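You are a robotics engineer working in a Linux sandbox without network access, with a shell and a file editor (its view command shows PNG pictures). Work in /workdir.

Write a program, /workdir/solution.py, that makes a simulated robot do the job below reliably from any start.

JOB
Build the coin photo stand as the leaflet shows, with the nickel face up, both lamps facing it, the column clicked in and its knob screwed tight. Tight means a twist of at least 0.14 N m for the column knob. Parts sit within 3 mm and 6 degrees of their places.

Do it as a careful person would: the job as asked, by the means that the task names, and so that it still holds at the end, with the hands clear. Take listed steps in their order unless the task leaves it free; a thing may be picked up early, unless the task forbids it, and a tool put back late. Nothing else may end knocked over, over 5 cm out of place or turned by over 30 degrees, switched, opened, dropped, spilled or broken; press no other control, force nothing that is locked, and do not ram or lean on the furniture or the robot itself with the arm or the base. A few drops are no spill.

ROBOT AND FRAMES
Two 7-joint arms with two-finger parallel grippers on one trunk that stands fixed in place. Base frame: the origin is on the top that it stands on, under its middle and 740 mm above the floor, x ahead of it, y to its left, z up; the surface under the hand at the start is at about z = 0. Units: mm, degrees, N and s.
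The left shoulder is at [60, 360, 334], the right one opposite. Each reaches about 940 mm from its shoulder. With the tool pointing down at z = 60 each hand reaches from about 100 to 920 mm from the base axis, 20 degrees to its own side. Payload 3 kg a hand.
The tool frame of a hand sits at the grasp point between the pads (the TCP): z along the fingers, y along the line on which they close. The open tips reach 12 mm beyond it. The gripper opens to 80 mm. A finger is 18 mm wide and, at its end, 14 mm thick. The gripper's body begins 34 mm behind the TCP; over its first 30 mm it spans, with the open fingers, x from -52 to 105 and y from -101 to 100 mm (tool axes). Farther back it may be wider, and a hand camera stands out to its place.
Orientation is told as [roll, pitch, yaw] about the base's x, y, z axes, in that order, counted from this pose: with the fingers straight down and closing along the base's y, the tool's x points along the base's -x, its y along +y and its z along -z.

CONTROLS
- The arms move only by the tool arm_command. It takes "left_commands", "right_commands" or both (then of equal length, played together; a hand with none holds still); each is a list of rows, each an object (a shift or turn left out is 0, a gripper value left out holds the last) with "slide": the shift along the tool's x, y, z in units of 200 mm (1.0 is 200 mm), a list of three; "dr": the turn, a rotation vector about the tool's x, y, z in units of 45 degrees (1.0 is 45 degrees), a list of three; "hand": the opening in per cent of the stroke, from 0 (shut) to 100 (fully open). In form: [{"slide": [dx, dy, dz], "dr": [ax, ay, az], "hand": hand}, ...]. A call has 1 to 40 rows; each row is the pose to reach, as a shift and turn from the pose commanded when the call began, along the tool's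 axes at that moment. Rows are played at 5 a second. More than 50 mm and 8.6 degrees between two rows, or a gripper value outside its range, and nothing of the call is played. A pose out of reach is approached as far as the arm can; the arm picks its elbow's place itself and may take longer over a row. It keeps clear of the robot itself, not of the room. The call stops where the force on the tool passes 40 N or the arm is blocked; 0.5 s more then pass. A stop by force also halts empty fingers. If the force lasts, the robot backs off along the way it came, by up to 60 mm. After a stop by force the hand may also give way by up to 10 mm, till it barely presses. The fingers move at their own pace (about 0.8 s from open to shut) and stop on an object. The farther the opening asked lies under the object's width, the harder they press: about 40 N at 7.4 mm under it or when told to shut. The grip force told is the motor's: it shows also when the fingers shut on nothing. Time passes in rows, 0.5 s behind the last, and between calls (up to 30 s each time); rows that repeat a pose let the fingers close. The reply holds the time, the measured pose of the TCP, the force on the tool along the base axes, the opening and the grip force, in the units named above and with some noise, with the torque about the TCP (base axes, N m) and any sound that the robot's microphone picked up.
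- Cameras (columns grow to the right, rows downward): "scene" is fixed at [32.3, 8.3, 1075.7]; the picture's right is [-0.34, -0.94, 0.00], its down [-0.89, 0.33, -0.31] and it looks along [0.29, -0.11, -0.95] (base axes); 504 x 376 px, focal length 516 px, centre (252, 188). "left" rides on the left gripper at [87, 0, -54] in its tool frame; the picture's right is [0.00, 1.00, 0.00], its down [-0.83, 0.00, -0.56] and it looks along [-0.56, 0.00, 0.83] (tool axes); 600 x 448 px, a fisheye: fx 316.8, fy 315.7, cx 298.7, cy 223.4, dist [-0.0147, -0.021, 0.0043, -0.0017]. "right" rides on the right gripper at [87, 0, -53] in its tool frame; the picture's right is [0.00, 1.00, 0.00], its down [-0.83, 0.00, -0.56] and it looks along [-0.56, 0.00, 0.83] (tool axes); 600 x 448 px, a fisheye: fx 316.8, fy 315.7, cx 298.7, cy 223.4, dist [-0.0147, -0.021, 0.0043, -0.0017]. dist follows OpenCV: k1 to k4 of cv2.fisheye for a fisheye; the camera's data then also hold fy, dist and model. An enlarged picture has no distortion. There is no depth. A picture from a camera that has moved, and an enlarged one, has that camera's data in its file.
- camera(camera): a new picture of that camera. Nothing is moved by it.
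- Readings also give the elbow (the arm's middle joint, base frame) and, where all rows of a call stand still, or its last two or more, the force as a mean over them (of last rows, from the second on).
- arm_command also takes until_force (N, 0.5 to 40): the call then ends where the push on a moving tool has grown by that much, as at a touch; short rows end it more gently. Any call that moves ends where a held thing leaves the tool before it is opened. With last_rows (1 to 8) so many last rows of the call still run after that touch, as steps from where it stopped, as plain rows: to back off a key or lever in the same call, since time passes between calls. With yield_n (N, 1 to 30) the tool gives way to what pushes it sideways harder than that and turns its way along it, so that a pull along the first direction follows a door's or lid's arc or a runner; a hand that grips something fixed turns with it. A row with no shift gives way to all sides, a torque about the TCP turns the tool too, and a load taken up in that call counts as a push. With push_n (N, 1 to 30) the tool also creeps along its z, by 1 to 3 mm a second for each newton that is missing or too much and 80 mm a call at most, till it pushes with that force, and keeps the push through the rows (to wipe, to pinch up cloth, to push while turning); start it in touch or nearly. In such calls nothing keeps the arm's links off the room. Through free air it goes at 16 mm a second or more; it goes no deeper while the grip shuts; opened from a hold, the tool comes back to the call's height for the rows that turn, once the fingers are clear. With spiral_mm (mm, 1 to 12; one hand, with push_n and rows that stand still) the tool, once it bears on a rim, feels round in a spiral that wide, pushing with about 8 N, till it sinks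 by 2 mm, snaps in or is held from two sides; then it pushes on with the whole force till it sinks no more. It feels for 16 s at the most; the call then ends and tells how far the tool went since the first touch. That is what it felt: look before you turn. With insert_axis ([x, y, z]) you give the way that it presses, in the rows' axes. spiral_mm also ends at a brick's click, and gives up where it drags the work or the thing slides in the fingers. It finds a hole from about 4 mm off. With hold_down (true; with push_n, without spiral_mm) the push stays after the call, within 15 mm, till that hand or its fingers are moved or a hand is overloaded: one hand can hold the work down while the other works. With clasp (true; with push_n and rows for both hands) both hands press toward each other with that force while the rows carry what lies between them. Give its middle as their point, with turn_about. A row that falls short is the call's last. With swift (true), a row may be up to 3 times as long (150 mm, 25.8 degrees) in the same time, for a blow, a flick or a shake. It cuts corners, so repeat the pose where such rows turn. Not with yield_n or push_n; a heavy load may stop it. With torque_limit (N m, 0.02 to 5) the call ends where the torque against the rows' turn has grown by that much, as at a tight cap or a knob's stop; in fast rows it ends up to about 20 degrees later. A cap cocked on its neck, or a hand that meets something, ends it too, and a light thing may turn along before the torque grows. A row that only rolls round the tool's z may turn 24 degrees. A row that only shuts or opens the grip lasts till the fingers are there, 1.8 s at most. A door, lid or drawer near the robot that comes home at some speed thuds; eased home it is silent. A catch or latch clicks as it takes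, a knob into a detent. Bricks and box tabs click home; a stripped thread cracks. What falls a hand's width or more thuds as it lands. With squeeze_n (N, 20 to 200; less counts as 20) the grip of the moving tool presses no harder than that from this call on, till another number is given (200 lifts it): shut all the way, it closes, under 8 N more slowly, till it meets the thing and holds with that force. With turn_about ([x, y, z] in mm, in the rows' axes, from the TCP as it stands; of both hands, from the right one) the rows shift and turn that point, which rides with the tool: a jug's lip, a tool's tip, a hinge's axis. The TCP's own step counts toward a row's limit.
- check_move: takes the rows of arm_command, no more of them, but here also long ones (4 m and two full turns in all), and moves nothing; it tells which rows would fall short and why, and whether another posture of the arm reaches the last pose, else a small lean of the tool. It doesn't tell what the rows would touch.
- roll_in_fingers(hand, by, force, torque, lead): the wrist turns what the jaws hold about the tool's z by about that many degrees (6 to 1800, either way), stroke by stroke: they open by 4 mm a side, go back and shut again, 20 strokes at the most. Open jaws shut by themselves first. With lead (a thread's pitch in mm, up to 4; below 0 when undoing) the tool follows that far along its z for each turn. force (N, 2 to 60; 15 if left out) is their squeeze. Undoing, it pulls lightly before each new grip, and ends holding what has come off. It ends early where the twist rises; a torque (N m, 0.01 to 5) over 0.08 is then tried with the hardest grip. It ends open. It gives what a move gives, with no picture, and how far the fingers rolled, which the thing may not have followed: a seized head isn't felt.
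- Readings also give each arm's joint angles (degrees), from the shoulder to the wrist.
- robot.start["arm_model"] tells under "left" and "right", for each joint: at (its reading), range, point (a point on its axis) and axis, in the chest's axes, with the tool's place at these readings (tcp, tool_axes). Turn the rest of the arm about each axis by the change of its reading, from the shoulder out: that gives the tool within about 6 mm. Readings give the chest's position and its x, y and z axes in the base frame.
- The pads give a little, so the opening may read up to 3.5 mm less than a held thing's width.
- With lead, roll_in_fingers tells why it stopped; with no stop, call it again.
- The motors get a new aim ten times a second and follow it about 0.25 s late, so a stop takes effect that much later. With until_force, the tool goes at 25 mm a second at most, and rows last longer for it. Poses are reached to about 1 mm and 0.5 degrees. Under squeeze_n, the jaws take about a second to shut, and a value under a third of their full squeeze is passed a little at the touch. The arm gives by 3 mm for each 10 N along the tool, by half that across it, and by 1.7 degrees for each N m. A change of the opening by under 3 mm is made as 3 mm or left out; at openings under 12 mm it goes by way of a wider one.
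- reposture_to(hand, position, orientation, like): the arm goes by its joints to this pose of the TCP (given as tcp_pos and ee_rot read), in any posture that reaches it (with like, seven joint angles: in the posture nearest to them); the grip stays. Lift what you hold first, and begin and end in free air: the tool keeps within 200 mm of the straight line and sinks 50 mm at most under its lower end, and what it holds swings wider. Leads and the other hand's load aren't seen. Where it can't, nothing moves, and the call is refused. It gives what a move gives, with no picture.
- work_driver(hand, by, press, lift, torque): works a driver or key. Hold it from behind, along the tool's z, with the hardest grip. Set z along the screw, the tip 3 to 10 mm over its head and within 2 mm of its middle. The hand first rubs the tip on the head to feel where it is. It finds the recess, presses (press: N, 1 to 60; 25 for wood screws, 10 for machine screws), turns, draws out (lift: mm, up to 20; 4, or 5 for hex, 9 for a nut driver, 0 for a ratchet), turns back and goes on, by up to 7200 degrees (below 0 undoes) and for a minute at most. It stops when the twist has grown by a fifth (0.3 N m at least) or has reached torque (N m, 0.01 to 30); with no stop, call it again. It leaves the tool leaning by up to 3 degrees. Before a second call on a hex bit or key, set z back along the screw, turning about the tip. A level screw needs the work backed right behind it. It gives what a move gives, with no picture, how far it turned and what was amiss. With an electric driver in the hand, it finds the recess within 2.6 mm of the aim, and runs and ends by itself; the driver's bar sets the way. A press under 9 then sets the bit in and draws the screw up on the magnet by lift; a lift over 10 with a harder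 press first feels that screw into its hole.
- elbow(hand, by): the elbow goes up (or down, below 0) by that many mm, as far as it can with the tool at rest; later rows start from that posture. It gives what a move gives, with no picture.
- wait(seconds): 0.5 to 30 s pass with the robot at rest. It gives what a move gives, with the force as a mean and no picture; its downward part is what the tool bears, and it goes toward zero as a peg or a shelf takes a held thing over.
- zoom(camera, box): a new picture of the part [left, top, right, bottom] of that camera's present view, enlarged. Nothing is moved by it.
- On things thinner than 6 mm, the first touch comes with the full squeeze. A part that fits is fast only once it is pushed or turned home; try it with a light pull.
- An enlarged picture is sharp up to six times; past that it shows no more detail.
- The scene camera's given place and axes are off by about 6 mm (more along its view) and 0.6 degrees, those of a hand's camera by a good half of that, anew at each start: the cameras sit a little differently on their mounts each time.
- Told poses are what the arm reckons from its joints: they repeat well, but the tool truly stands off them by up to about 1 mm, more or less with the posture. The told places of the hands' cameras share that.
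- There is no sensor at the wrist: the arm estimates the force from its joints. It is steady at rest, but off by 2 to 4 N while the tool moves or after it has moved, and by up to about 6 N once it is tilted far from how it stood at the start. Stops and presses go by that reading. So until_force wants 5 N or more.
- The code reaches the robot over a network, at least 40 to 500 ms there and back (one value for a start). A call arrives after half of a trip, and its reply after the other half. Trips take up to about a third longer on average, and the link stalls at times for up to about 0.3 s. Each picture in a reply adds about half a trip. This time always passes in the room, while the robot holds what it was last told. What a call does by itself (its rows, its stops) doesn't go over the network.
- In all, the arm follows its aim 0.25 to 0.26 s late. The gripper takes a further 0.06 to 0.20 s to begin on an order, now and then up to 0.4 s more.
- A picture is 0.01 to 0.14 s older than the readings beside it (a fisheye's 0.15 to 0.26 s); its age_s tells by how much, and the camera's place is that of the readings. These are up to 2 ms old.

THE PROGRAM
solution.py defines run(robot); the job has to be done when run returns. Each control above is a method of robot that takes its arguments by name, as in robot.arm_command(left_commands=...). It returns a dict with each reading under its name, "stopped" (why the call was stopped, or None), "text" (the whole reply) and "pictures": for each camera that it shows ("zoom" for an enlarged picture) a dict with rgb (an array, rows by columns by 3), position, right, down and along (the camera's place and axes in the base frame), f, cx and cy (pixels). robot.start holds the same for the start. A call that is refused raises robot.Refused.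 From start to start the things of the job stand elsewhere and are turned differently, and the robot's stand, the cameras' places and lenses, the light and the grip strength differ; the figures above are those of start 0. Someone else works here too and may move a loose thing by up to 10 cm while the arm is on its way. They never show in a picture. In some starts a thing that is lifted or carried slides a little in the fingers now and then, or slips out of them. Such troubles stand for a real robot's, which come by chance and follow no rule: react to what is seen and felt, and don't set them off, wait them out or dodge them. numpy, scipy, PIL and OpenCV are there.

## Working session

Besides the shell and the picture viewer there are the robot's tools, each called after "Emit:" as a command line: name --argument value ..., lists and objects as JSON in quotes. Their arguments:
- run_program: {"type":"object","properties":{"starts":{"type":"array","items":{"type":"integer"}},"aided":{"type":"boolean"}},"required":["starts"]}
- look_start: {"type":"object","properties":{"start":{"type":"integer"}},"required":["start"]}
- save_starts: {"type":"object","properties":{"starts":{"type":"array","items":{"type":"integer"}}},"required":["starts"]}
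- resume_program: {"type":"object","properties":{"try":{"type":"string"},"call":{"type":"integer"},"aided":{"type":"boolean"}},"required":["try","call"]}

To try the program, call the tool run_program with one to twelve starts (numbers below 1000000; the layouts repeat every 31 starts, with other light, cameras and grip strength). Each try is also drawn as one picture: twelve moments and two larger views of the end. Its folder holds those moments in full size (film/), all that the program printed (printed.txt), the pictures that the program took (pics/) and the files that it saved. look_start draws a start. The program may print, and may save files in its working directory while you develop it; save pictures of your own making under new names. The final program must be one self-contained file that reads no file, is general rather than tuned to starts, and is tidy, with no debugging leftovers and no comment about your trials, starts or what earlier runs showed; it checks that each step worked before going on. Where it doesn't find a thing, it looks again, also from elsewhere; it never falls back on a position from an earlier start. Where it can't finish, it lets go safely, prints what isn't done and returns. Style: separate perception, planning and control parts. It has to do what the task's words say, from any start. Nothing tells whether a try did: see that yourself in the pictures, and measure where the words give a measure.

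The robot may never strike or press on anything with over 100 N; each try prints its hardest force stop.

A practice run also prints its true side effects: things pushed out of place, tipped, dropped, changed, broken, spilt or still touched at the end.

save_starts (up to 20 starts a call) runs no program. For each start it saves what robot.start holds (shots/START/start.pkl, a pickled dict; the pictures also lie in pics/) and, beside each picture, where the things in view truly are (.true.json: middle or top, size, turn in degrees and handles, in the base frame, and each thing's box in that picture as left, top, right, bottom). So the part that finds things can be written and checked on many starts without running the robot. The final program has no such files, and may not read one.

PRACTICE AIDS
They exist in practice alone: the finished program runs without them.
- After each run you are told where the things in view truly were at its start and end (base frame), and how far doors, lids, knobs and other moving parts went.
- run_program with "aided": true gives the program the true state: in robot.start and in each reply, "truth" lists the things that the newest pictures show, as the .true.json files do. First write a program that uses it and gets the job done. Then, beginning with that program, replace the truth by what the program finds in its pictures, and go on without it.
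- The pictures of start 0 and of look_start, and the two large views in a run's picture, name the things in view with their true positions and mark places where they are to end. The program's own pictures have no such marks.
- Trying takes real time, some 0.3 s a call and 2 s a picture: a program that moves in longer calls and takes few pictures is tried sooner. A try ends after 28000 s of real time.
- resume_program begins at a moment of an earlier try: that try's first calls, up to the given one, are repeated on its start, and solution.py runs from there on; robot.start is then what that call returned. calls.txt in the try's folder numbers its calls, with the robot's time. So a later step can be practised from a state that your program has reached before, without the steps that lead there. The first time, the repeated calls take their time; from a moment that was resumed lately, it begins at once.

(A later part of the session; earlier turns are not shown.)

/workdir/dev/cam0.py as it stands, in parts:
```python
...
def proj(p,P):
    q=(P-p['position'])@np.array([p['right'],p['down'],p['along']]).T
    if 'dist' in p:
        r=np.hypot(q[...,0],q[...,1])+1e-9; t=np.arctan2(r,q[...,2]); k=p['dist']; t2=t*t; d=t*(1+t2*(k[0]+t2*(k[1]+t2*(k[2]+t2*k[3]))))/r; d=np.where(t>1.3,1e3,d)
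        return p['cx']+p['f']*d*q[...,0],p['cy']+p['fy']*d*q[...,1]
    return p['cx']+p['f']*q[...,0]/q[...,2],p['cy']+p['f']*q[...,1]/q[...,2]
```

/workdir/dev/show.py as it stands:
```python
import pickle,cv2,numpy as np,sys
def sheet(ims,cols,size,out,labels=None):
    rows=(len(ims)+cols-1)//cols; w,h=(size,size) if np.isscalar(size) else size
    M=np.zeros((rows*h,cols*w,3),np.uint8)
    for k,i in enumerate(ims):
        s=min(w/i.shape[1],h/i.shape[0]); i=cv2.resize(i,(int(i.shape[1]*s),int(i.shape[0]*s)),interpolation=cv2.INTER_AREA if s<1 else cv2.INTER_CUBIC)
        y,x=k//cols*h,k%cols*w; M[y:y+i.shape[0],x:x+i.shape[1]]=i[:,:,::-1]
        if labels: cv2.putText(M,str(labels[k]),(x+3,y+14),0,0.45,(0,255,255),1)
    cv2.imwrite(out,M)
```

View /workdir/dev/m.png

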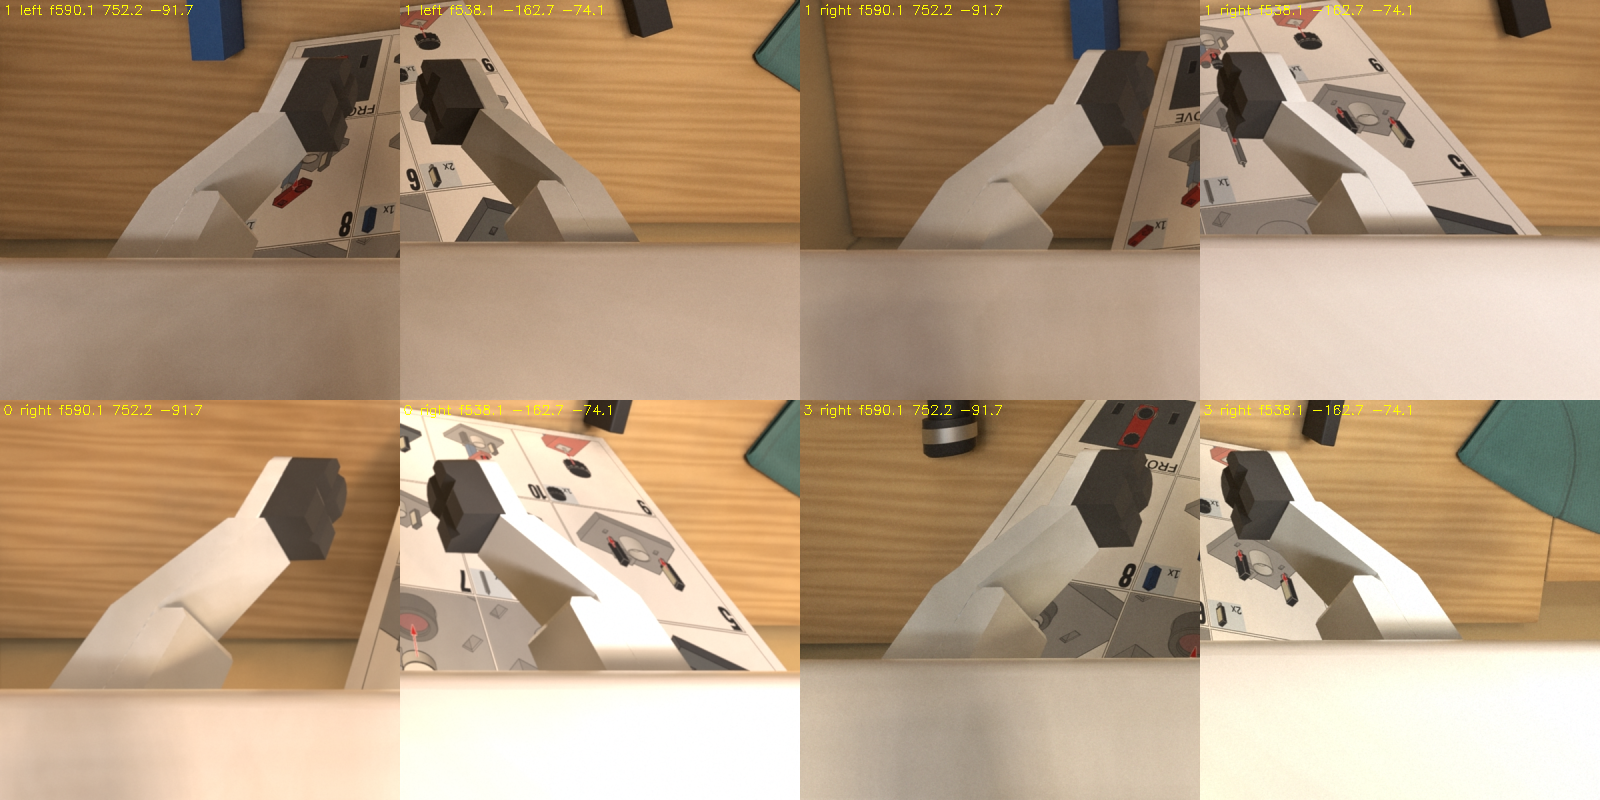

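```bash
mkdir -p /workdir/src; cd /workdir/src; cat > a_geometry.py <<'E'
"""Builds the coin photo stand from its leaflet with two arms and their hand cameras.

The file has five parts: geometry, the shapes of the things, perception, planning and control.
Lengths are in mm, angles in degrees, poses are 4 x 4 matrices in the robot's base frame.
"""
import itertools
from dataclasses import dataclass, field
from typing import NamedTuple

import cv2
import numpy as np
from scipy import ndimage
from scipy.spatial.transform import Rotation

# ======================================================================================
# Geometry
# ======================================================================================

X, Y, Z = np.eye(3)


def pose(position=(0, 0, 0), rotation=np.eye(3)):
    matrix = np.eye(4)
    matrix[:3, :3], matrix[:3, 3] = rotation, position
    return matrix


def shift(x=0.0, y=0.0, z=0.0):
    return pose((x, y, z))


def turn(axis, degrees=1.0):
    return pose(rotation=cv2.Rodrigues(np.radians(degrees) * np.asarray(axis, float))[0])


def inverse(matrix):
    back = matrix[:3, :3].T
    return pose(-back @ matrix[:3, 3], back)


def transform(matrix, points):
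    return points @ matrix[:3, :3].T + matrix[:3, 3]


def unit(vectors):
    return vectors / (np.linalg.norm(vectors, axis=-1, keepdims=True) + 1e-12)


def rotation_vector(matrix):
    return Rotation.from_matrix(matrix[:3, :3]).as_rotvec(degrees=True)


def angle_between(a, b):
    return np.degrees(np.arccos(np.clip(np.sum(unit(a) * unit(b), axis=-1), -1, 1)))


def twist_to_pose(twist):
    """The motion given by a shift and a rotation vector."""
    return shift(*twist[:3]) @ turn(twist[3:])


def pose_to_twist(matrix):
    return np.concatenate([matrix[:3, 3], rotation_vector(matrix)])


def align(start, goal):
    """The smallest rotation that takes one direction into another."""
    return turn(unit(np.cross(start, goal)), angle_between(start, goal))


def about(point, motion):
    """A motion that is carried out round a point instead of round the origin."""
    return pose(point) @ motion @ pose(-np.asarray(point))


class Prism(NamedTuple):
    """An upright box with half sizes a and b or, without b, a cylinder of radius a."""
    a: float
    b: float | None
    z0: float
    z1: float
    x: float = 0.0
    y: float = 0.0
    bevel: float = 0.0

    def outline(self, step, inset=0.0):
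        """Points round the cross-section and the tangents there."""
        if self.b is None:
            count = max(12, int(2 * np.pi * self.a / step))
            angles = np.linspace(0, 2 * np.pi, count, endpoint=False)
            radial = np.stack([np.cos(angles), np.sin(angles), 0 * angles], 1)
            return (self.a - inset) * radial + (self.x, self.y, 0), np.cross(Z, radial)
        points, tangents = [], []
        for out, reach, along, half in ((X, self.a, Y, self.b), (Y, self.b, X, self.a)):
            steps = spread(-half + 1, half - 1, step)[:, None] * along + (self.x, self.y, 0)
            points += [steps + side * (reach - inset) * out for side in (1, -1)]
            tangents += [np.broadcast_to(along, steps.shape)] * 2
        return np.concatenate(points), np.concatenate(tangents)

    def corners(self, inset=0.0):
        """The corners of the cross-section; for a cylinder, points round it."""
        if self.b is None:
            return self.outline(self.a / 3, inset)[0]
        signs = np.array([(1, 1, 0), (-1, 1, 0), (-1, -1, 0), (1, -1, 0)])
        return signs * (self.a - inset, self.b - inset, 0) + (self.x, self.y, 0)

    def vertices(self):
        return np.concatenate([self.corners() + z * Z for z in (self.z0, self.z1)])

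    def distance(self, points):
        """The signed distance of points from the prism."""
        x, y = np.abs(points[..., 0] - self.x), np.abs(points[..., 1] - self.y)
        dz = np.maximum(self.z0 - points[..., 2], points[..., 2] - self.z1)
        gaps = (np.hypot(x, y) - self.a, dz) if self.b is None else (x - self.a, y - self.b, dz)
        outside = np.sqrt(sum(np.maximum(gap, 0) ** 2 for gap in gaps))
        return outside + np.minimum(np.maximum.reduce(gaps), 0)

    def chord(self, starts, ways):
        """How much of each segment from start to start + way lies inside, as a fraction."""
        starts = starts - (self.x, self.y, (self.z0 + self.z1) / 2)
        ways = np.where(np.abs(ways) < 1e-6, 1e-6, ways)
        halves = np.array([self.a, self.b or self.a, (self.z1 - self.z0) / 2])
        middle, half = -starts / ways, halves / np.abs(ways)
        enter, leave = (middle - half).max(1), (middle + half).min(1)
        if self.b is None:
            square = (ways[:, :2] ** 2).sum(1)
            middle = -(starts[:, :2] * ways[:, :2]).sum(1) / square
            rest = middle ** 2 - ((starts[:, :2] ** 2).sum(1) - self.a ** 2) / square
            half = np.sqrt(np.maximum(rest, 0))
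            enter, leave = np.maximum(enter, middle - half), np.minimum(leave, middle + half)
        return np.maximum(np.minimum(leave, 1) - np.maximum(enter, 0), 0)


def spread(low, high, step):
    """Evenly spaced values between two limits, about a step apart."""
    count = max(2, round((high - low) / step))
    return low + (np.arange(count) + 0.5) * (high - low) / count


class Shape:
    """A rigid shape: solid prisms less holes, with the outlines of marks on its faces."""

    def __init__(self, solids, holes=(), marks=(), step=2.5):
        self.solids, self.holes, self.step = solids, holes, step
        self.vertices = np.concatenate([solid.vertices() for solid in solids])
        self.low, self.high = self.vertices.min(0), self.vertices.max(0)
        self.centre = (self.low + self.high) / 2
        self.radius = np.linalg.norm(self.vertices - self.centre, axis=1).max()
        lines = [line for solid in solids for line in self._creases(solid, 1)]
        lines += [line for hole in holes for line in self._creases(hole, -1)]
        lines += [(points, points, tangents) for points, tangents in marks]
        self.lines = [np.concatenate(column) for column in zip(*lines)]

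    def _creases(self, prism, sign):
        """A prism's edges: the sharp corner, the middle of its bevel and the direction."""
        inset = prism.bevel / 2
        sharp, tangents = prism.outline(self.step)
        blunt = prism.outline(self.step, sign * inset)[0]
        lines = [(sharp + z * Z, blunt + (z + way * inset) * Z, tangents)
                 for z, way in ((prism.z0, 1), (prism.z1, -1))]
        if prism.b is not None and sign > 0:
            heights = spread(prism.z0 + 1, prism.z1 - 1, self.step)[:, None] * Z
            lines += [(corner + heights, inner + heights, np.broadcast_to(Z, heights.shape))
                      for corner, inner in zip(prism.corners(), prism.corners(inset))]
        return lines

    def edges(self, eye):
        """The edge points that can be seen from an eye, and the edges' directions there."""
        lines = [self.lines]
        for solid in self.solids:
            to_eye = eye[:2] - (solid.x, solid.y)
            if solid.b is None and np.hypot(*to_eye) > solid.a:
                heights = spread(solid.z0 + 1, solid.z1 - 1, self.step)[:, None] * Z
                swing = np.arccos(solid.a / np.hypot(*to_eye))
                for angle in np.arctan2(to_eye[1], to_eye[0]) + (swing * np.array([1, -1])):
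                    side = heights + (solid.x + solid.a * np.cos(angle),
                                      solid.y + solid.a * np.sin(angle), 0)
                    lines.append((side, side, np.broadcast_to(Z, side.shape)))
        sharp, blunt, tangents = (np.concatenate(column) for column in zip(*lines))
        seen = ~self.hides(sharp, eye)
        return blunt[seen], tangents[seen]

    def hides(self, points, eye, thickness=0.5):
        ways = eye - points
        inside = sum(solid.chord(points, ways) for solid in self.solids)
        inside = inside - sum(hole.chord(points, ways) for hole in self.holes)
        return inside * np.linalg.norm(ways, axis=1) > thickness

    def distance(self, points):
        """The signed distance from the shape with its holes filled."""
        return np.minimum.reduce([solid.distance(points) for solid in self.solids])

    def surface(self, step):
        """Points on the outer faces, about a step apart."""
        points = []
        for solid in self.solids:
            ring = np.concatenate([solid.outline(step)[0], solid.corners()])
            levels = np.linspace(solid.z0, solid.z1, int((solid.z1 - solid.z0) / step) + 2)
            points += [ring + z * Z for z in levels]
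            grid = np.array([(solid.x + x, solid.y + y, z) for z in (solid.z0, solid.z1)
                             for x in spread(-solid.a, solid.a, step)
                             for y in spread(-(solid.b or solid.a), solid.b or solid.a, step)])
            points.append(grid[solid.distance(grid) < 0.01])
        return np.concatenate(points)


@dataclass(eq=False)
class Body:
    """A shape at a place."""
    shape: Shape
    pose: np.ndarray

    @property
    def centre(self):
        return transform(self.pose, self.shape.centre)

    def distance(self, points):
        return self.shape.distance(transform(inverse(self.pose), points))

    def hides(self, points, eye, thickness=0.5):
        back = inverse(self.pose)
        return self.shape.hides(transform(back, points), transform(back, eye), thickness)
E
cat > c_view.py <<'E'


# ======================================================================================
# Perception: pictures and edges
# ======================================================================================

class View:
    """A picture from a hand camera, with the means to project into it and measure its edges."""

    def __init__(self, picture, mount_error, hand_bodies=()):
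        self.rgb, self.mount_error, self.hand_bodies = picture["rgb"], mount_error, hand_bodies
        axes = np.array([picture["right"], picture["down"], picture["along"]]).T
        self.told = pose(picture["position"], Rotation.from_matrix(axes).as_matrix())
        self.focal = np.array([picture["f"], picture.get("fy", picture["f"])])
        self.middle = np.array([picture["cx"], picture["cy"]]) - 0.5
        self.distortion = picture.get("dist")
        self.size = np.array(self.rgb.shape[1::-1])
        self.pyramid = [cv2.GaussianBlur(np.log(self.rgb.astype(np.float32) + 14), (0, 0), 0.6)]
        for _ in range(4):
            self.pyramid.append(cv2.pyrDown(self.pyramid[-1]))

    @property
    def pose(self):
        return self.told @ self.mount_error

    def project(self, points):
        local = transform(inverse(self.pose), points)
        radius = np.hypot(local[..., 0], local[..., 1]) + 1e-9
        angle = np.arctan2(radius, local[..., 2])
        if self.distortion is None:
            stretch = np.tan(np.minimum(angle, 1.5))
        else:
            stretch = angle * np.polyval([*self.distortion[::-1], 1], np.minimum(angle, 1.2) ** 2)
        return self.middle + self.focal * local[..., :2] * (stretch / radius)[..., None]

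    def contains(self, pixels, margin=3):
        inside = np.all((pixels > margin) & (pixels < self.size - 1 - margin), axis=-1)
        if self.distortion is not None:
            inside &= np.linalg.norm((pixels - self.middle) / self.focal, axis=-1) < 0.97
        return inside

    def visible(self, points, blockers=()):
        """Which points are in the picture and hidden neither by the hand nor by the blockers."""
        seen, eye = self.contains(self.project(points)), self.pose[:3, 3]
        for body in (*self.hand_bodies, *blockers):
            ways = unit(points[seen] - eye)
            if np.any(np.linalg.norm(np.cross(body.centre - eye, ways), axis=1) < body.shape.radius):
                seen[seen] = ~body.hides(points[seen], eye)
        return seen

    def edge_points(self, body, blockers=()):
        """A body's visible edge points and their directions, in the body's own frame."""
        points, tangents = body.shape.edges(transform(inverse(body.pose), self.pose[:3, 3]))
        seen = self.visible(transform(body.pose, points), blockers)
        return points[seen], tangents[seen]

    def find_edges(self, points, tangents, width):
        """Looks across each expected edge for a real one within about `width` mm.

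        Returns the direction of the search, the distance found along it, how well an edge
        shows there (0 to 1) and the size of a pixel in mm.
        """
        across = unit(np.cross(points - self.pose[:3, 3], tangents))
        pixels = self.project(points)
        along = unit(self.project(points + 0.1 * tangents) - pixels)
        normal = along[:, ::-1] * (1, -1)
        scale = np.sum((self.project(points + 0.1 * across) - pixels) * normal, axis=1) / 0.1
        normal, scale = normal * np.sign(scale)[:, None], np.abs(scale) + 1e-6
        width_px = max(width * np.median(scale), 0.8)
        step = max(0.8, width_px / 4)
        level = min(int(np.log2(step / 0.8)), len(self.pyramid) - 1)
        steps = np.arange(-int(2.5 * width_px / step) - 2, int(2.5 * width_px / step) + 3) * step
        profile = 0
        for slide in np.arange(-2, 3) * 1.3 * step:
            grid = (pixels + slide * along)[:, None] + steps[:, None] * normal[:, None]
            profile = profile + cv2.remap(self.pyramid[level], (grid / 2 ** level).astype(np.float32),
                                          None, cv2.INTER_LINEAR, borderMode=cv2.BORDER_REPLICATE)
        slope = np.linalg.norm(profile[:, 2:] - profile[:, :-2], axis=2) / 5
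        before, peak, after = slope[:, :-2], slope[:, 1:-1], slope[:, 2:]
        is_peak = (peak > before) & (peak >= after)
        bend = np.where(is_peak, before - 2 * peak + after, -1)
        where = steps[2:-2] + is_peak * step * (before - after) / (2 * bend)
        weights = is_peak * peak ** 2 / (peak ** 2 + 0.12 ** 2) * np.exp(-(where / width_px) ** 2 / 2)
        offsets = (weights ** 2 * where).sum(1) / ((weights ** 2).sum(1) + 1e-9) / scale
        return across, offsets, weights.max(1), 1 / scale


def edge_equations(view, body, edges, width, frame):
    """The normal equations for the twist, in `frame`, that brings a body onto a view's edges."""
    points, tangents = transform(body.pose, edges[0]), edges[1] @ body.pose[:3, :3].T
    if len(points) == 0:
        return np.zeros((0, 6)), np.zeros(0), np.zeros(0), np.zeros(0)
    across, offsets, strength, pixel = view.find_edges(points, tangents, width)
    across = across @ frame[:3, :3]
    lever = np.radians(np.cross(transform(inverse(frame), points), across))
    weights = strength / (0.3 ** 2 + (0.6 * pixel) ** 2 + (0.5 * width) ** 2) / 4
    return np.hstack([across, lever]), offsets, weights, strength


def fit_pose(body, views, widths, prior, spreads, blockers=(), axes=np.eye(3)):
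    """Moves a body till its edges meet those in the views; returns the share that they support.

    `prior` is the expected pose and `spreads` how far it may be off, along and about `axes`.
    """
    stiffness = np.diag(1 / np.square(spreads))
    strengths = [np.zeros(0)]
    for width in widths:
        edges = [view.edge_points(body, blockers) for view in views]
        for _ in range(3):
            frame = pose(body.centre, axes)
            back = pose_to_twist(inverse(frame) @ prior @ inverse(body.pose) @ frame)
            matrix, vector, strengths = stiffness.copy(), stiffness @ back, [np.zeros(0)]
            for view, seen in zip(views, edges):
                rows, offsets, weights, strength = edge_equations(view, body, seen, width, frame)
                matrix += rows.T @ (rows * weights[:, None])
                vector += rows.T @ (offsets * weights)
                strengths.append(strength)
            twist = np.linalg.solve(matrix, vector)
            body.pose = frame @ twist_to_pose(twist) @ inverse(frame) @ body.pose
            if np.abs(twist).max() < 0.04 * width:
                break
    strengths = np.concatenate(strengths)
    return strengths.sum() / (len(strengths) + 10)
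E
cd ../dev; cat > fitdims.py <<'E'
exec(open('../src/a_geometry.py').read()); exec(open('../src/c_view.py').read())
import pickle,sys
from show import *
np.set_printoptions(suppress=True,precision=2,linewidth=200)
def hand_bodies(T,w=80):
    return [Body(Shape([Prism(12,9,-8,14,0,s*(w/2+7)),Prism(13,16,-36,-8,0,s*(w/2+13))]),T) for s in (1,-1)]+[Body(Shape([Prism(24,103,-100,-33)],step=50),T)]
def draw(view,bodies,blockers=(),col=(0,255,255),im=None,k=1):
    im=cv2.resize(view.rgb,None,fx=k,fy=k,interpolation=cv2.INTER_CUBIC) if im is None else im
    for b in bodies:
        P,_=view.edge_points(b,[o for o in blockers if o is not b])
        for u,v in view.project(transform(b.pose,P)): cv2.circle(im,(int(((u+.5)*k-.5)*16),int(((v+.5)*k-.5)*16)),14,col,-1,cv2.LINE_AA,4)
    return im
def base_shape(p):
    return Shape([Prism(p[0],p[1],0,20),Prism(p[2],p[2],20,p[13],0,p[3])],[Prism(p[4],p[4],10,p[13],0,p[3]),Prism(p[5],None,p[6],20,0,p[7]),Prism(p[8],p[9],6,20,p[10],p[11]),Prism(p[8],p[9],6,20,-p[10],p[11])],step=4)
def load(s):
    truth,D=pickle.load(open(f'../runs/007_start{s}/data.pkl','rb')); E={h:np.eye(4) for h in('left','right')}
    V=[]
    for h,n,p,T,q in D:
        v=View(p,E[h],hand_bodies(T)); v.hand=h; v.name=n; v.T=T; v.q=q; V.append(v)
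    return truth,V,E
def calib(V,E,b,widths=(6,4,3,2,1,1,.6,.6,.4,.4)):
    hs=sorted({v.hand for v in V}); n=6+6*len(hs)
    for w in widths:
      for it in range(2):
        H=np.zeros((n,n)); g=np.zeros(n); frame=pose(b.centre)
        back=pose_to_twist(inverse(frame)@pose([b.pose[0,3],b.pose[1,3],0],(align(b.pose[:3,2],Z)@b.pose)[:3,:3])@inverse(b.pose)@frame); k=1/np.array([50,50,.3,.03,.03,20])**2
        H[:6,:6]=np.diag(k); g[:6]=k*back
        for i,h in enumerate(hs):
            k=1/np.array([3,3,3,.4,.4,.4])**2; H[6+6*i:12+6*i,6+6*i:12+6*i]=np.diag(k); g[6+6*i:12+6*i]=-k*pose_to_twist(E[h])
        S=[]
        for v in V:
            e=v.edge_points(b); r,o,wt,s=edge_equations(v,b,e,w,frame); r2=edge_equations(v,b,e,w,v.pose)[0]; S.append(s.mean())
            J=np.zeros((len(o),n)); J[:,:6]=r; i=hs.index(v.hand); J[:,6+6*i:12+6*i]=-r2
            H+=J.T@(J*wt[:,None]); g+=J.T@(o*wt)
        x=np.linalg.solve(H,g); b.pose=frame@twist_to_pose(x[:6])@inverse(frame)@b.pose
        for i,h in enumerate(hs): E[h][:]=E[h]@twist_to_pose(x[6+6*i:12+6*i])
    return np.array(S)
if __name__=='__main__':
  ims=[]
  for s in (15,3):
    truth,V,E=load(s); t=[t for t in truth if 'base' in t['name']][0]
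    VB=[v for v in V if v.name=='photo stand base']
    b=Body(base_shape([100,85,22,60,10.5,25,16,-15,4.5,10.5,65,-15,0,40]),shift(*t['centre'][:2],0)@turn(Z,t['yaw']))
    print(calib(VB,E,b),pose_to_twist(b.pose),t['centre'],t['yaw']); print({h:pose_to_twist(E[h]) for h in E})
    for v in VB:
        c=Body(b.shape,b.pose.copy()); sc=fit_pose(c,[v],(1,.6,.4),b.pose,[5,5,5,2,2,2]); print(v.hand,round(sc,2),pose_to_twist(inverse(b.pose)@c.pose))
    ims+=[draw(v,[b],k=2)[200:1000,200:1000] for v in VB[1:3]]
  sheet(ims,2,800,'m.png')
E
python3 fitdims.py
```

```text
[0.35 0.31 0.48 0.38 0.17 0.37 0.44 0.4 ] [380.29  63.41   0.08  -0.01  -0.   -86.65] [381.0, 64.0, 20.0] -87.0
{'left': array([ 2.34, -3.67,  2.21,  0.4 , -0.26,  0.35]), 'right': array([ 1.26, -2.43,  4.76, -0.07,  0.09, -0.17])}
left 0.42 [-0.59  0.05 -0.2  -0.33 -0.25 -0.09]
left 0.41 [ 0.16  0.65 -0.1  -0.27  0.11 -0.16]
left 0.5 [-0.16  0.03  0.01 -0.18  0.08 -0.1 ]
left 0.53 [-0.77  0.08  0.   -0.03  0.2  -0.16]
right 0.34 [ 0.29 -1.6   0.07 -0.33 -0.33  0.11]
right 0.39 [ 0.16 -0.   -0.25  0.01 -0.15  0.05]
right 0.44 [ 0.03 -0.11  0.05 -0.1   0.05  0.  ]
right 0.46 [ 0.48 -0.07 -0.08 -0.08  0.04  0.04]
[0.44 0.35 0.29 0.3  0.37 0.36 0.32 0.25] [ 294.27 -155.66   -0.02   -0.     -0.     93.46] [290.0, -156.0, 20.0] 94.0
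{'left': array([ 0.14, -0.12,  6.9 , -0.01,  0.23, -0.47]), 'right': array([ 0.52, -1.35,  0.57,  0.26,  0.04,  0.33])}
left 0.47 [-0.24 -0.2   0.56 -0.21  0.13  0.05]
left 0.38 [-0.   -1.28 -0.68 -0.22  0.53  0.15]
left 0.3 [ 0.06 -0.74 -0.14 -0.22  0.17  0.11]
left 0.36 [-0.29 -1.41 -0.57 -0.25 -0.13  0.16]
right 0.42 [ 0.35 -0.28  0.65 -0.14 -0.22 -0.08]
right 0.44 [ 0.08 -1.33 -0.73  0.06 -0.63 -0.16]
right 0.43 [-0.08 -2.01 -0.62 -0.04 -0.43 -0.13]
right 0.36 [ 0.31  0.67  0.02 -0.17 -0.32 -0.17]
```

View /workdir/dev/m.png

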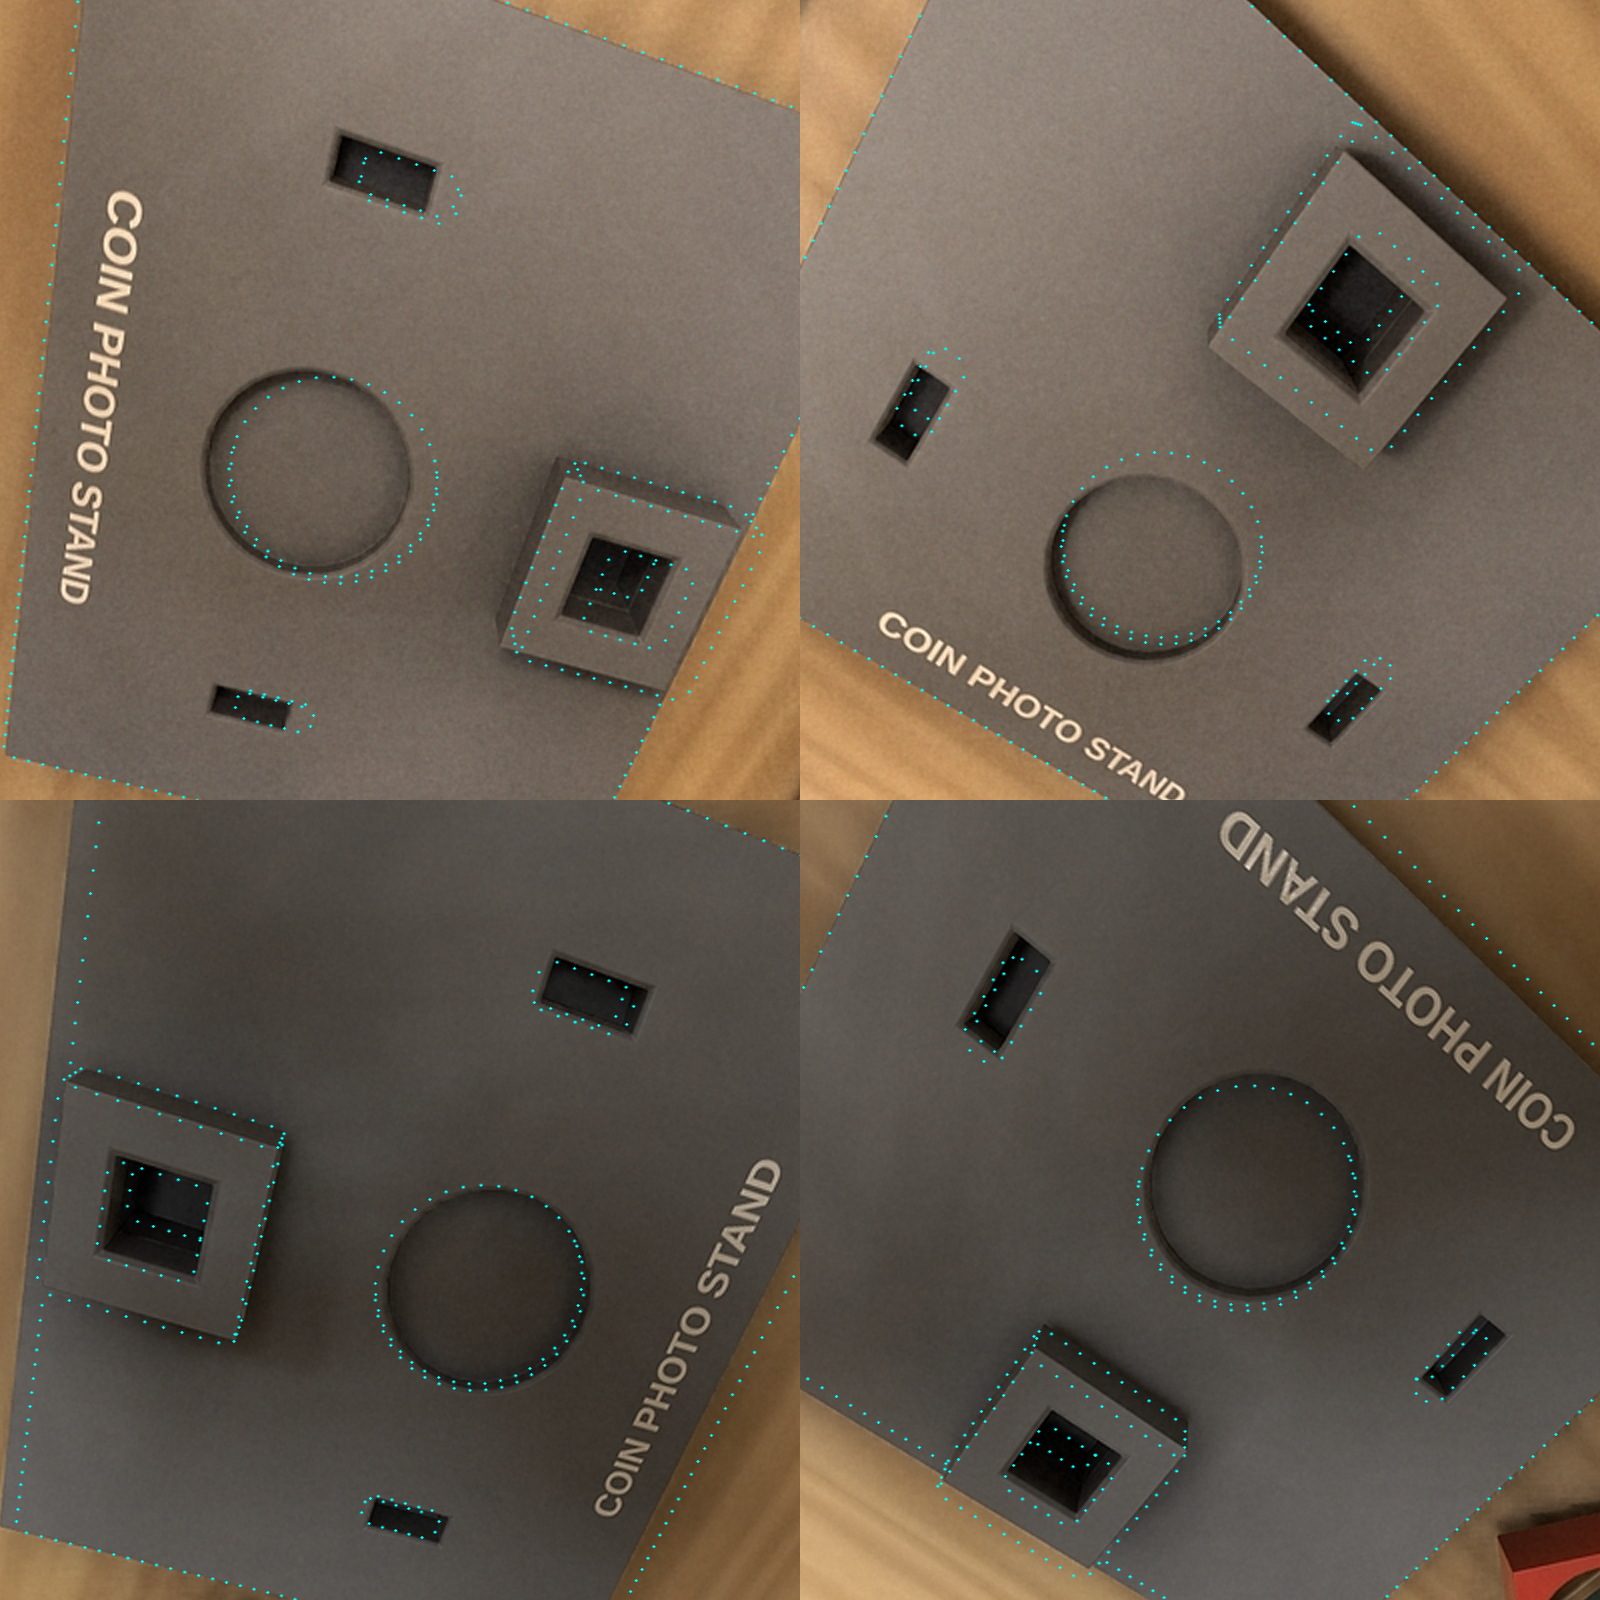

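```bash
cd /workdir/dev; cat > fd2.py <<'E'
from fitdims import *
def score(shape,inst,w):
    t=0;n=0
    for b,V,bl in inst:
        c=Body(shape,b.pose)
        for v in V:
            s=edge_equations(v,c,v.edge_points(c,bl),w,c.pose)[3]; t+=s.sum(); n+=len(s)
    return t,n
def scan(make,p,inst,names,rng,w,step):
    for i,nm in enumerate(names):
        if nm is None: continue
        ds=np.arange(-rng,rng+1e-6,step); sc=[]
        for d in ds:
            q=list(p); q[i]+=d; t,n=score(make(q),inst,w); sc.append(t-.45*n)
        sc=np.array(sc); k=sc.argmax(); 
        ww=np.maximum(sc-(sc.max()-.25*(sc.max()-sc.min())),0); ww[np.abs(ds-ds[k])>3.1*step]=0
        p[i]+=(ww*ds).sum()/(ww.sum()+1e-9)
    for b,_,_ in inst: b.shape=make(p)
    print({n:round(float(x),2) for n,x in zip(names,p) if n},flush=True)
if __name__=='__main__':
    p=[100,85,22,55,10.7,24.7,17,-20,4.7,10.7,65,-20,0,40]; names='a b boss by sock rec recz recy sa sb sx sy'.split()+[None,'top']
    inst=[];Es=[]
    for s in (15,3):
        truth,V,E=load(s); t=[t for t in truth if 'base' in t['name']][0]
        VB=[v for v in V if v.name=='photo stand base']
        b=Body(base_shape(p),shift(*t['centre'][:2],0)@turn(Z,t['yaw'])); inst.append((b,VB,())); Es.append(E)
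    for it in range(3):
        for (b,VB,_),E in zip(inst,Es):
            print(calib(VB,E,b,*([(1,.6,.4,.4)] if it else [])),pose_to_twist(b.pose)); print({h:pose_to_twist(E[h]) for h in E})
        if it<2: scan(base_shape,p,[(b,V[1::2],x) for b,V,x in inst],names,2/(1+it),.5/(1+it*.5),.4/(1+it))
    ims=[]
    for (b,VB,_),E in zip(inst,Es):
        for v in VB:
            c=Body(b.shape,b.pose.copy()); sc=fit_pose(c,[v],(1,.6,.4),b.pose,[5,5,5,2,2,2]); print(v.hand,round(sc,2),pose_to_twist(c.pose)-pose_to_twist(b.pose))
        ims+=[draw(v,[b],k=2)[250:950,250:950] for v in VB[1:2]]
    sheet(ims,2,700,'m.png')
    pickle.dump((Es,[i[0].pose for i in inst]),open('cal.pkl','wb'))
E
time python3 fd2.py
```

```text
[0.48 0.4  0.6  0.43 0.24 0.47 0.54 0.44] [380.13  63.41   0.11   0.     0.   -86.67]
{'left': array([ 2.09, -2.59,  2.56,  0.6 , -0.22,  0.36]), 'right': array([ 1.49, -0.5 ,  4.79,  0.25,  0.06, -0.16])}
[0.44 0.44 0.42 0.54 0.4  0.45 0.44 0.39] [ 290.01 -155.87    0.11   -0.      0.     93.61]
{'left': array([-0.31,  1.08,  7.34,  0.12,  0.33, -0.46]), 'right': array([ 2.51, -0.11,  0.8 ,  0.41, -0.3 ,  0.07])}
{'a': 99.85, 'b': 85.03, 'boss': 21.67, 'by': 55.16, 'sock': 10.05, 'rec': 24.02, 'recz': 18.66, 'recy': -20.78, 'sa': 4.4, 'sb': 8.75, 'sx': 65.76, 'sy': -20.31, 'top': 38.15}
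[0.63 0.5  0.64 0.48 0.28 0.52 0.64 0.54] [380.19  63.38   0.13  -0.    -0.01 -86.69]
{'left': array([ 2.76, -1.68,  2.35,  0.75, -0.39,  0.42]), 'right': array([ 0.89, -1.42,  4.85,  0.1 ,  0.17, -0.18])}
[0.41 0.5  0.53 0.66 0.41 0.56 0.57 0.52] [ 289.75 -155.77    0.73   -0.      0.     94.01]
{'left': array([-1.53,  0.66,  6.7 , -0.09,  0.63, -0.71]), 'right': array([-0.06,  0.9 ,  0.28,  0.48,  0.3 , -0.26])}
{'a': 99.87, 'b': 85.04, 'boss': 21.68, 'by': 55.04, 'sock': 10.08, 'rec': 24.1, 'recz': 17.86, 'recy': -20.75, 'sa': 4.22, 'sb': 8.69, 'sx': 65.84, 'sy': -20.31, 'top': 37.78}
[0.65 0.53 0.65 0.47 0.27 0.54 0.66 0.54] [380.23  63.36   0.12  -0.01  -0.01 -86.71]
{'left': array([ 2.69, -1.93,  2.32,  0.7 , -0.38,  0.43]), 'right': array([ 0.88, -1.58,  4.87,  0.08,  0.16, -0.15])}
[0.47 0.47 0.5  0.67 0.46 0.56 0.57 0.55] [ 289.66 -155.73    1.03    0.01   -0.     94.  ]
{'left': array([-1.46,  0.29,  6.25, -0.24,  0.61, -0.71]), 'right': array([ 0.02,  0.54, -0.01,  0.36,  0.29, -0.25])}
left 0.69 [ 0.06  0.3  -0.16  0.04 -0.25 -0.12]
left 0.6 [ 0.45 -0.14 -0.49 -0.17 -0.33 -0.13]
left 0.71 [-0.03  0.41  0.48  0.18  0.04 -0.17]
left 0.69 [ 0.16  0.86  0.41  0.42  0.15 -0.28]
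right 0.59 [-1.54 -0.44 -0.04  0.11 -0.13  0.18]
right 0.58 [ 0.08 -0.16 -0.42  0.32 -0.12  0.12]
right 0.67 [-0.09 -0.05  0.13  0.06  0.09  0.06]
right 0.61 [ 0.03 -0.39  0.12  0.02 -0.2   0.14]
left 0.67 [-0.29 -0.67  0.28  0.54 -0.16 -0.09]
left 0.63 [ 0.14 -1.11 -0.13 -0.46  0.33 -0.06]
left 0.63 [ 0.19 -0.43  0.13 -0.59  0.3   0.05]
left 0.66 [-0.02 -0.04 -0.19  0.19  0.08 -0.  ]
right 0.63 [-0.59  0.26  0.51  0.41  0.21 -0.11]
right 0.65 [ 0.06  0.36  0.19  0.14 -0.17  0.04]
right 0.62 [-0.12  0.19 -0.23  0.3  -0.38 -0.04]
right 0.61 [ 0.27  0.22  0.4  -0.15 -0.3  -0.03]
real	0m9.904s
user	0m9.269s
sys	0m0.772s
```

View /workdir/dev/m.png

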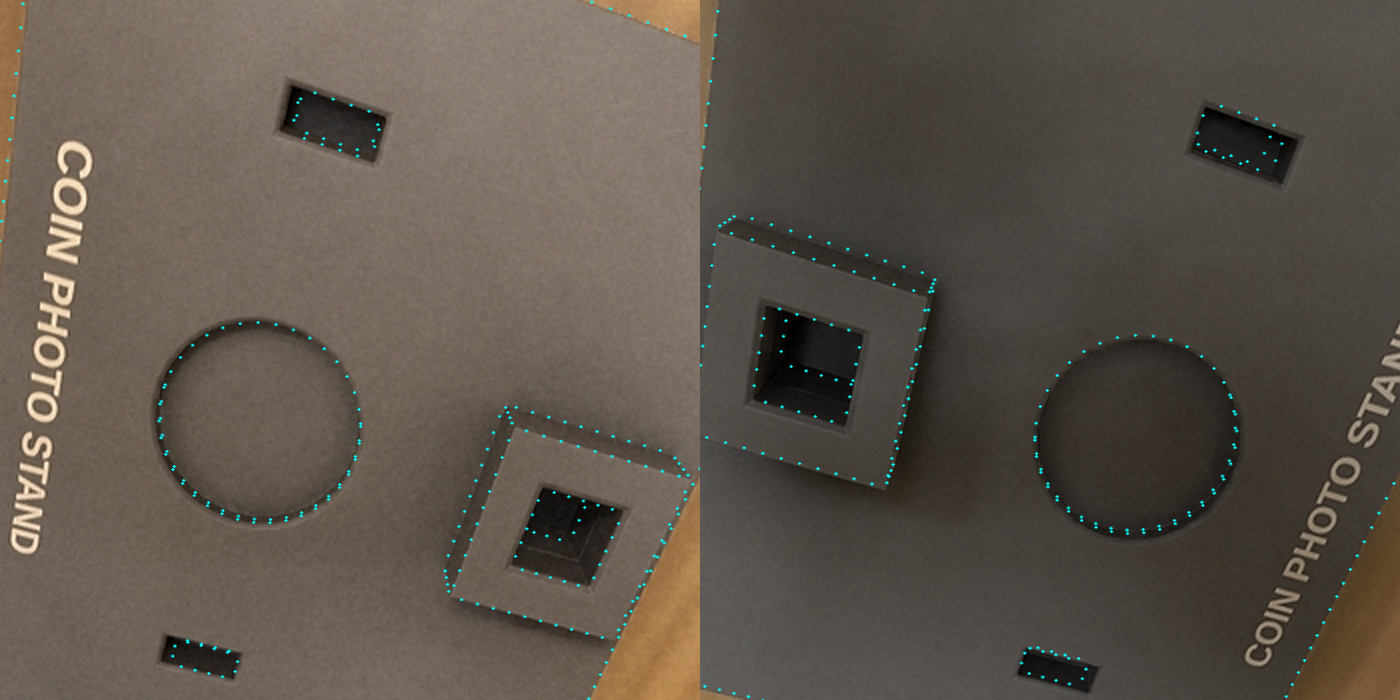

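```bash
cd /workdir/dev; python3 - <<'E'
s=open('../src/a_geometry.py').read()
old=s[s.index("    def _creases(self, prism, sign):"):s.index("    def edges(self, eye):")]
new='''    def _outer_edges(self, solid):
        """For each edge of a solid: its sharp corner, the middle of its bevel, its direction."""
        inset = solid.bevel / 2
        sharp, tangents = solid.outline(self.step)
        blunt = solid.outline(self.step, inset)[0]
        lines = [(sharp + z * Z, blunt + (z + way * inset) * Z, tangents)
                 for z, way in ((solid.z0, 1), (solid.z1, -1))]
        if solid.b is not None:
            heights = spread(solid.z0 + 1, solid.z1 - 1, self.step)[:, None] * Z
            lines += [(corner + heights, inner + heights, np.broadcast_to(Z, heights.shape))
                      for corner, inner in zip(solid.corners(), solid.corners(inset))]
        return lines

    def _inner_edges(self, hole):
        """The edges of a hole: its floor and both borders of the bevel round its mouth."""
        wall, tangents = hole.outline(self.step)
        mouth = hole.outline(self.step, -hole.bevel)[0] + hole.z1 * Z
        return [(wall + hole.z0 * Z, wall + hole.z0 * Z, tangents), (mouth, mouth, tangents),
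                (wall + hole.z1 * Z, wall + (hole.z1 - hole.bevel) * Z, tangents)]

'''
s=s.replace(old,new).replace("self._creases(solid, 1)","self._outer_edges(solid)").replace("self._creases(hole, -1)","self._inner_edges(hole)")
open('../src/a_geometry.py','w').write(s)
s=open('fitdims.py').read()
old=s[s.index("    return Shape([Prism(p[0]"):s.index("def load")]
s=s.replace(old,"    t=p[12]\n    return Shape([Prism(p[0],p[1],0,t),Prism(p[2],p[2],t,p[13],0,p[3])],[Prism(p[4],p[4],p[16],p[13],0,p[3],p[14]),Prism(p[5],None,p[6],t,0,p[7],p[15]),Prism(p[8],p[9],p[17],t,p[10],p[11],p[14]),Prism(p[8],p[9],p[17],t,-p[10],p[11],p[14])],step=4)\n")
open('fitdims.py','w').write(s)
s=open('fd2.py').read()
s=s.replace("p=[100,85,22,55,10.7,24.7,17,-20,4.7,10.7,65,-20,0,40]; names='a b boss by sock rec recz recy sa sb sx sy'.split()+[None,'top']","p=[100,85,22,55,10.5,24.5,18,-20,4.7,10.5,66,-20,22,40,1.2,1,10,8]; names='a b boss by sock rec recz recy sa sb sx sy t top bev bevr sockz slotz'.split()")
s=s.replace("range(3)","range(4)").replace("it<2","it<3").replace("print(calib(VB,E,b,*([(1,.6,.4,.4)] if it else [])),pose_to_twist(b.pose)); print({h:pose_to_twist(E[h]) for h in E})","r=calib(VB,E,b,*([(1,.6,.4,.3)] if it else []))\n            if it==3: print(r,pose_to_twist(b.pose),{h:pose_to_twist(E[h]) for h in E})")
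open('fd2.py','w').write(s)
E
time python3 fd2.py
```

```text
{'a': 99.93, 'b': 85.12, 'boss': 21.77, 'by': 55.17, 'sock': 10.03, 'rec': 23.57, 'recz': 19.75, 'recy': -21.32, 'sa': 3.5, 'sb': 8.5, 'sx': 65.8, 'sy': -21.05, 't': 22.14, 'top': 39.08, 'bev': 0.59, 'bevr': 1.19, 'sockz': 8.13, 'slotz': 9.44}
{'a': 99.95, 'b': 85.12, 'boss': 21.8, 'by': 55.07, 'sock': 10.02, 'rec': 23.56, 'recz': 19.81, 'recy': -21.41, 'sa': 3.85, 'sb': 9.05, 'sx': 65.93, 'sy': -20.85, 't': 22.24, 'top': 38.57, 'bev': 0.23, 'bevr': 1.2, 'sockz': 7.36, 'slotz': 8.57}
{'a': 99.94, 'b': 85.11, 'boss': 21.87, 'by': 55.05, 'sock': 10.13, 'rec': 23.55, 'recz': 19.8, 'recy': -21.5, 'sa': 4.1, 'sb': 9.11, 'sx': 65.93, 'sy': -20.83, 't': 22.28, 'top': 38.39, 'bev': 0.14, 'bevr': 1.26, 'sockz': 6.87, 'slotz': 8.11}
[0.64 0.62 0.66 0.54 0.2  0.45 0.6  0.54] [380.52  63.52  -0.29   0.01   0.   -86.85] {'left': array([ 2.4 , -2.38,  0.34,  0.46, -0.33,  0.52]), 'right': array([ 1.57, -1.81,  2.67, -0.18, -0.03, -0.19])}
[0.55 0.49 0.46 0.65 0.59 0.6  0.58 0.49] [ 289.83 -155.82    0.82    0.01    0.     93.91] {'left': array([-0.32,  1.29,  4.29, -0.23,  0.4 , -0.71]), 'right': array([-0.46,  1.43, -2.05,  0.33,  0.35, -0.2 ])}
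left 0.73 [ 0.14  0.2  -0.06 -0.07  0.03 -0.06]
left 0.68 [ 0.26  0.04 -0.33 -0.03 -0.17 -0.14]
left 0.7 [-0.01  0.29  0.16  0.1   0.04 -0.1 ]
left 0.71 [ 0.08  0.53  0.13  0.19  0.15 -0.12]
right 0.65 [-1.27 -0.9   0.22 -0.07 -0.28  0.3 ]
right 0.62 [-0.01 -0.54 -0.2   0.44 -0.28  0.24]
right 0.69 [-0.12 -0.12  0.21  0.2   0.17  0.22]
right 0.67 [-0.24 -0.24  0.15 -0.03  0.06  0.18]
left 0.72 [-0.02 -0.46  0.21  0.2  -0.23 -0.06]
left 0.68 [-0.03 -0.81 -0.13 -0.31  0.22 -0.01]
left 0.64 [ 0.36 -0.43 -0.03 -0.2   0.24  0.01]
left 0.68 [-0.02 -0.15 -0.28  0.21 -0.02 -0.03]
right 0.68 [-0.2   0.25  0.49  0.3   0.06 -0.02]
right 0.69 [-0.1   0.22  0.29  0.09 -0.03  0.03]
right 0.65 [-0.07  0.32 -0.14  0.2  -0.1   0.  ]
right 0.61 [ 0.28  0.45  0.23 -0.1  -0.22  0.05]
real	0m16.206s
user	0m15.804s
sys	0m0.671s
```

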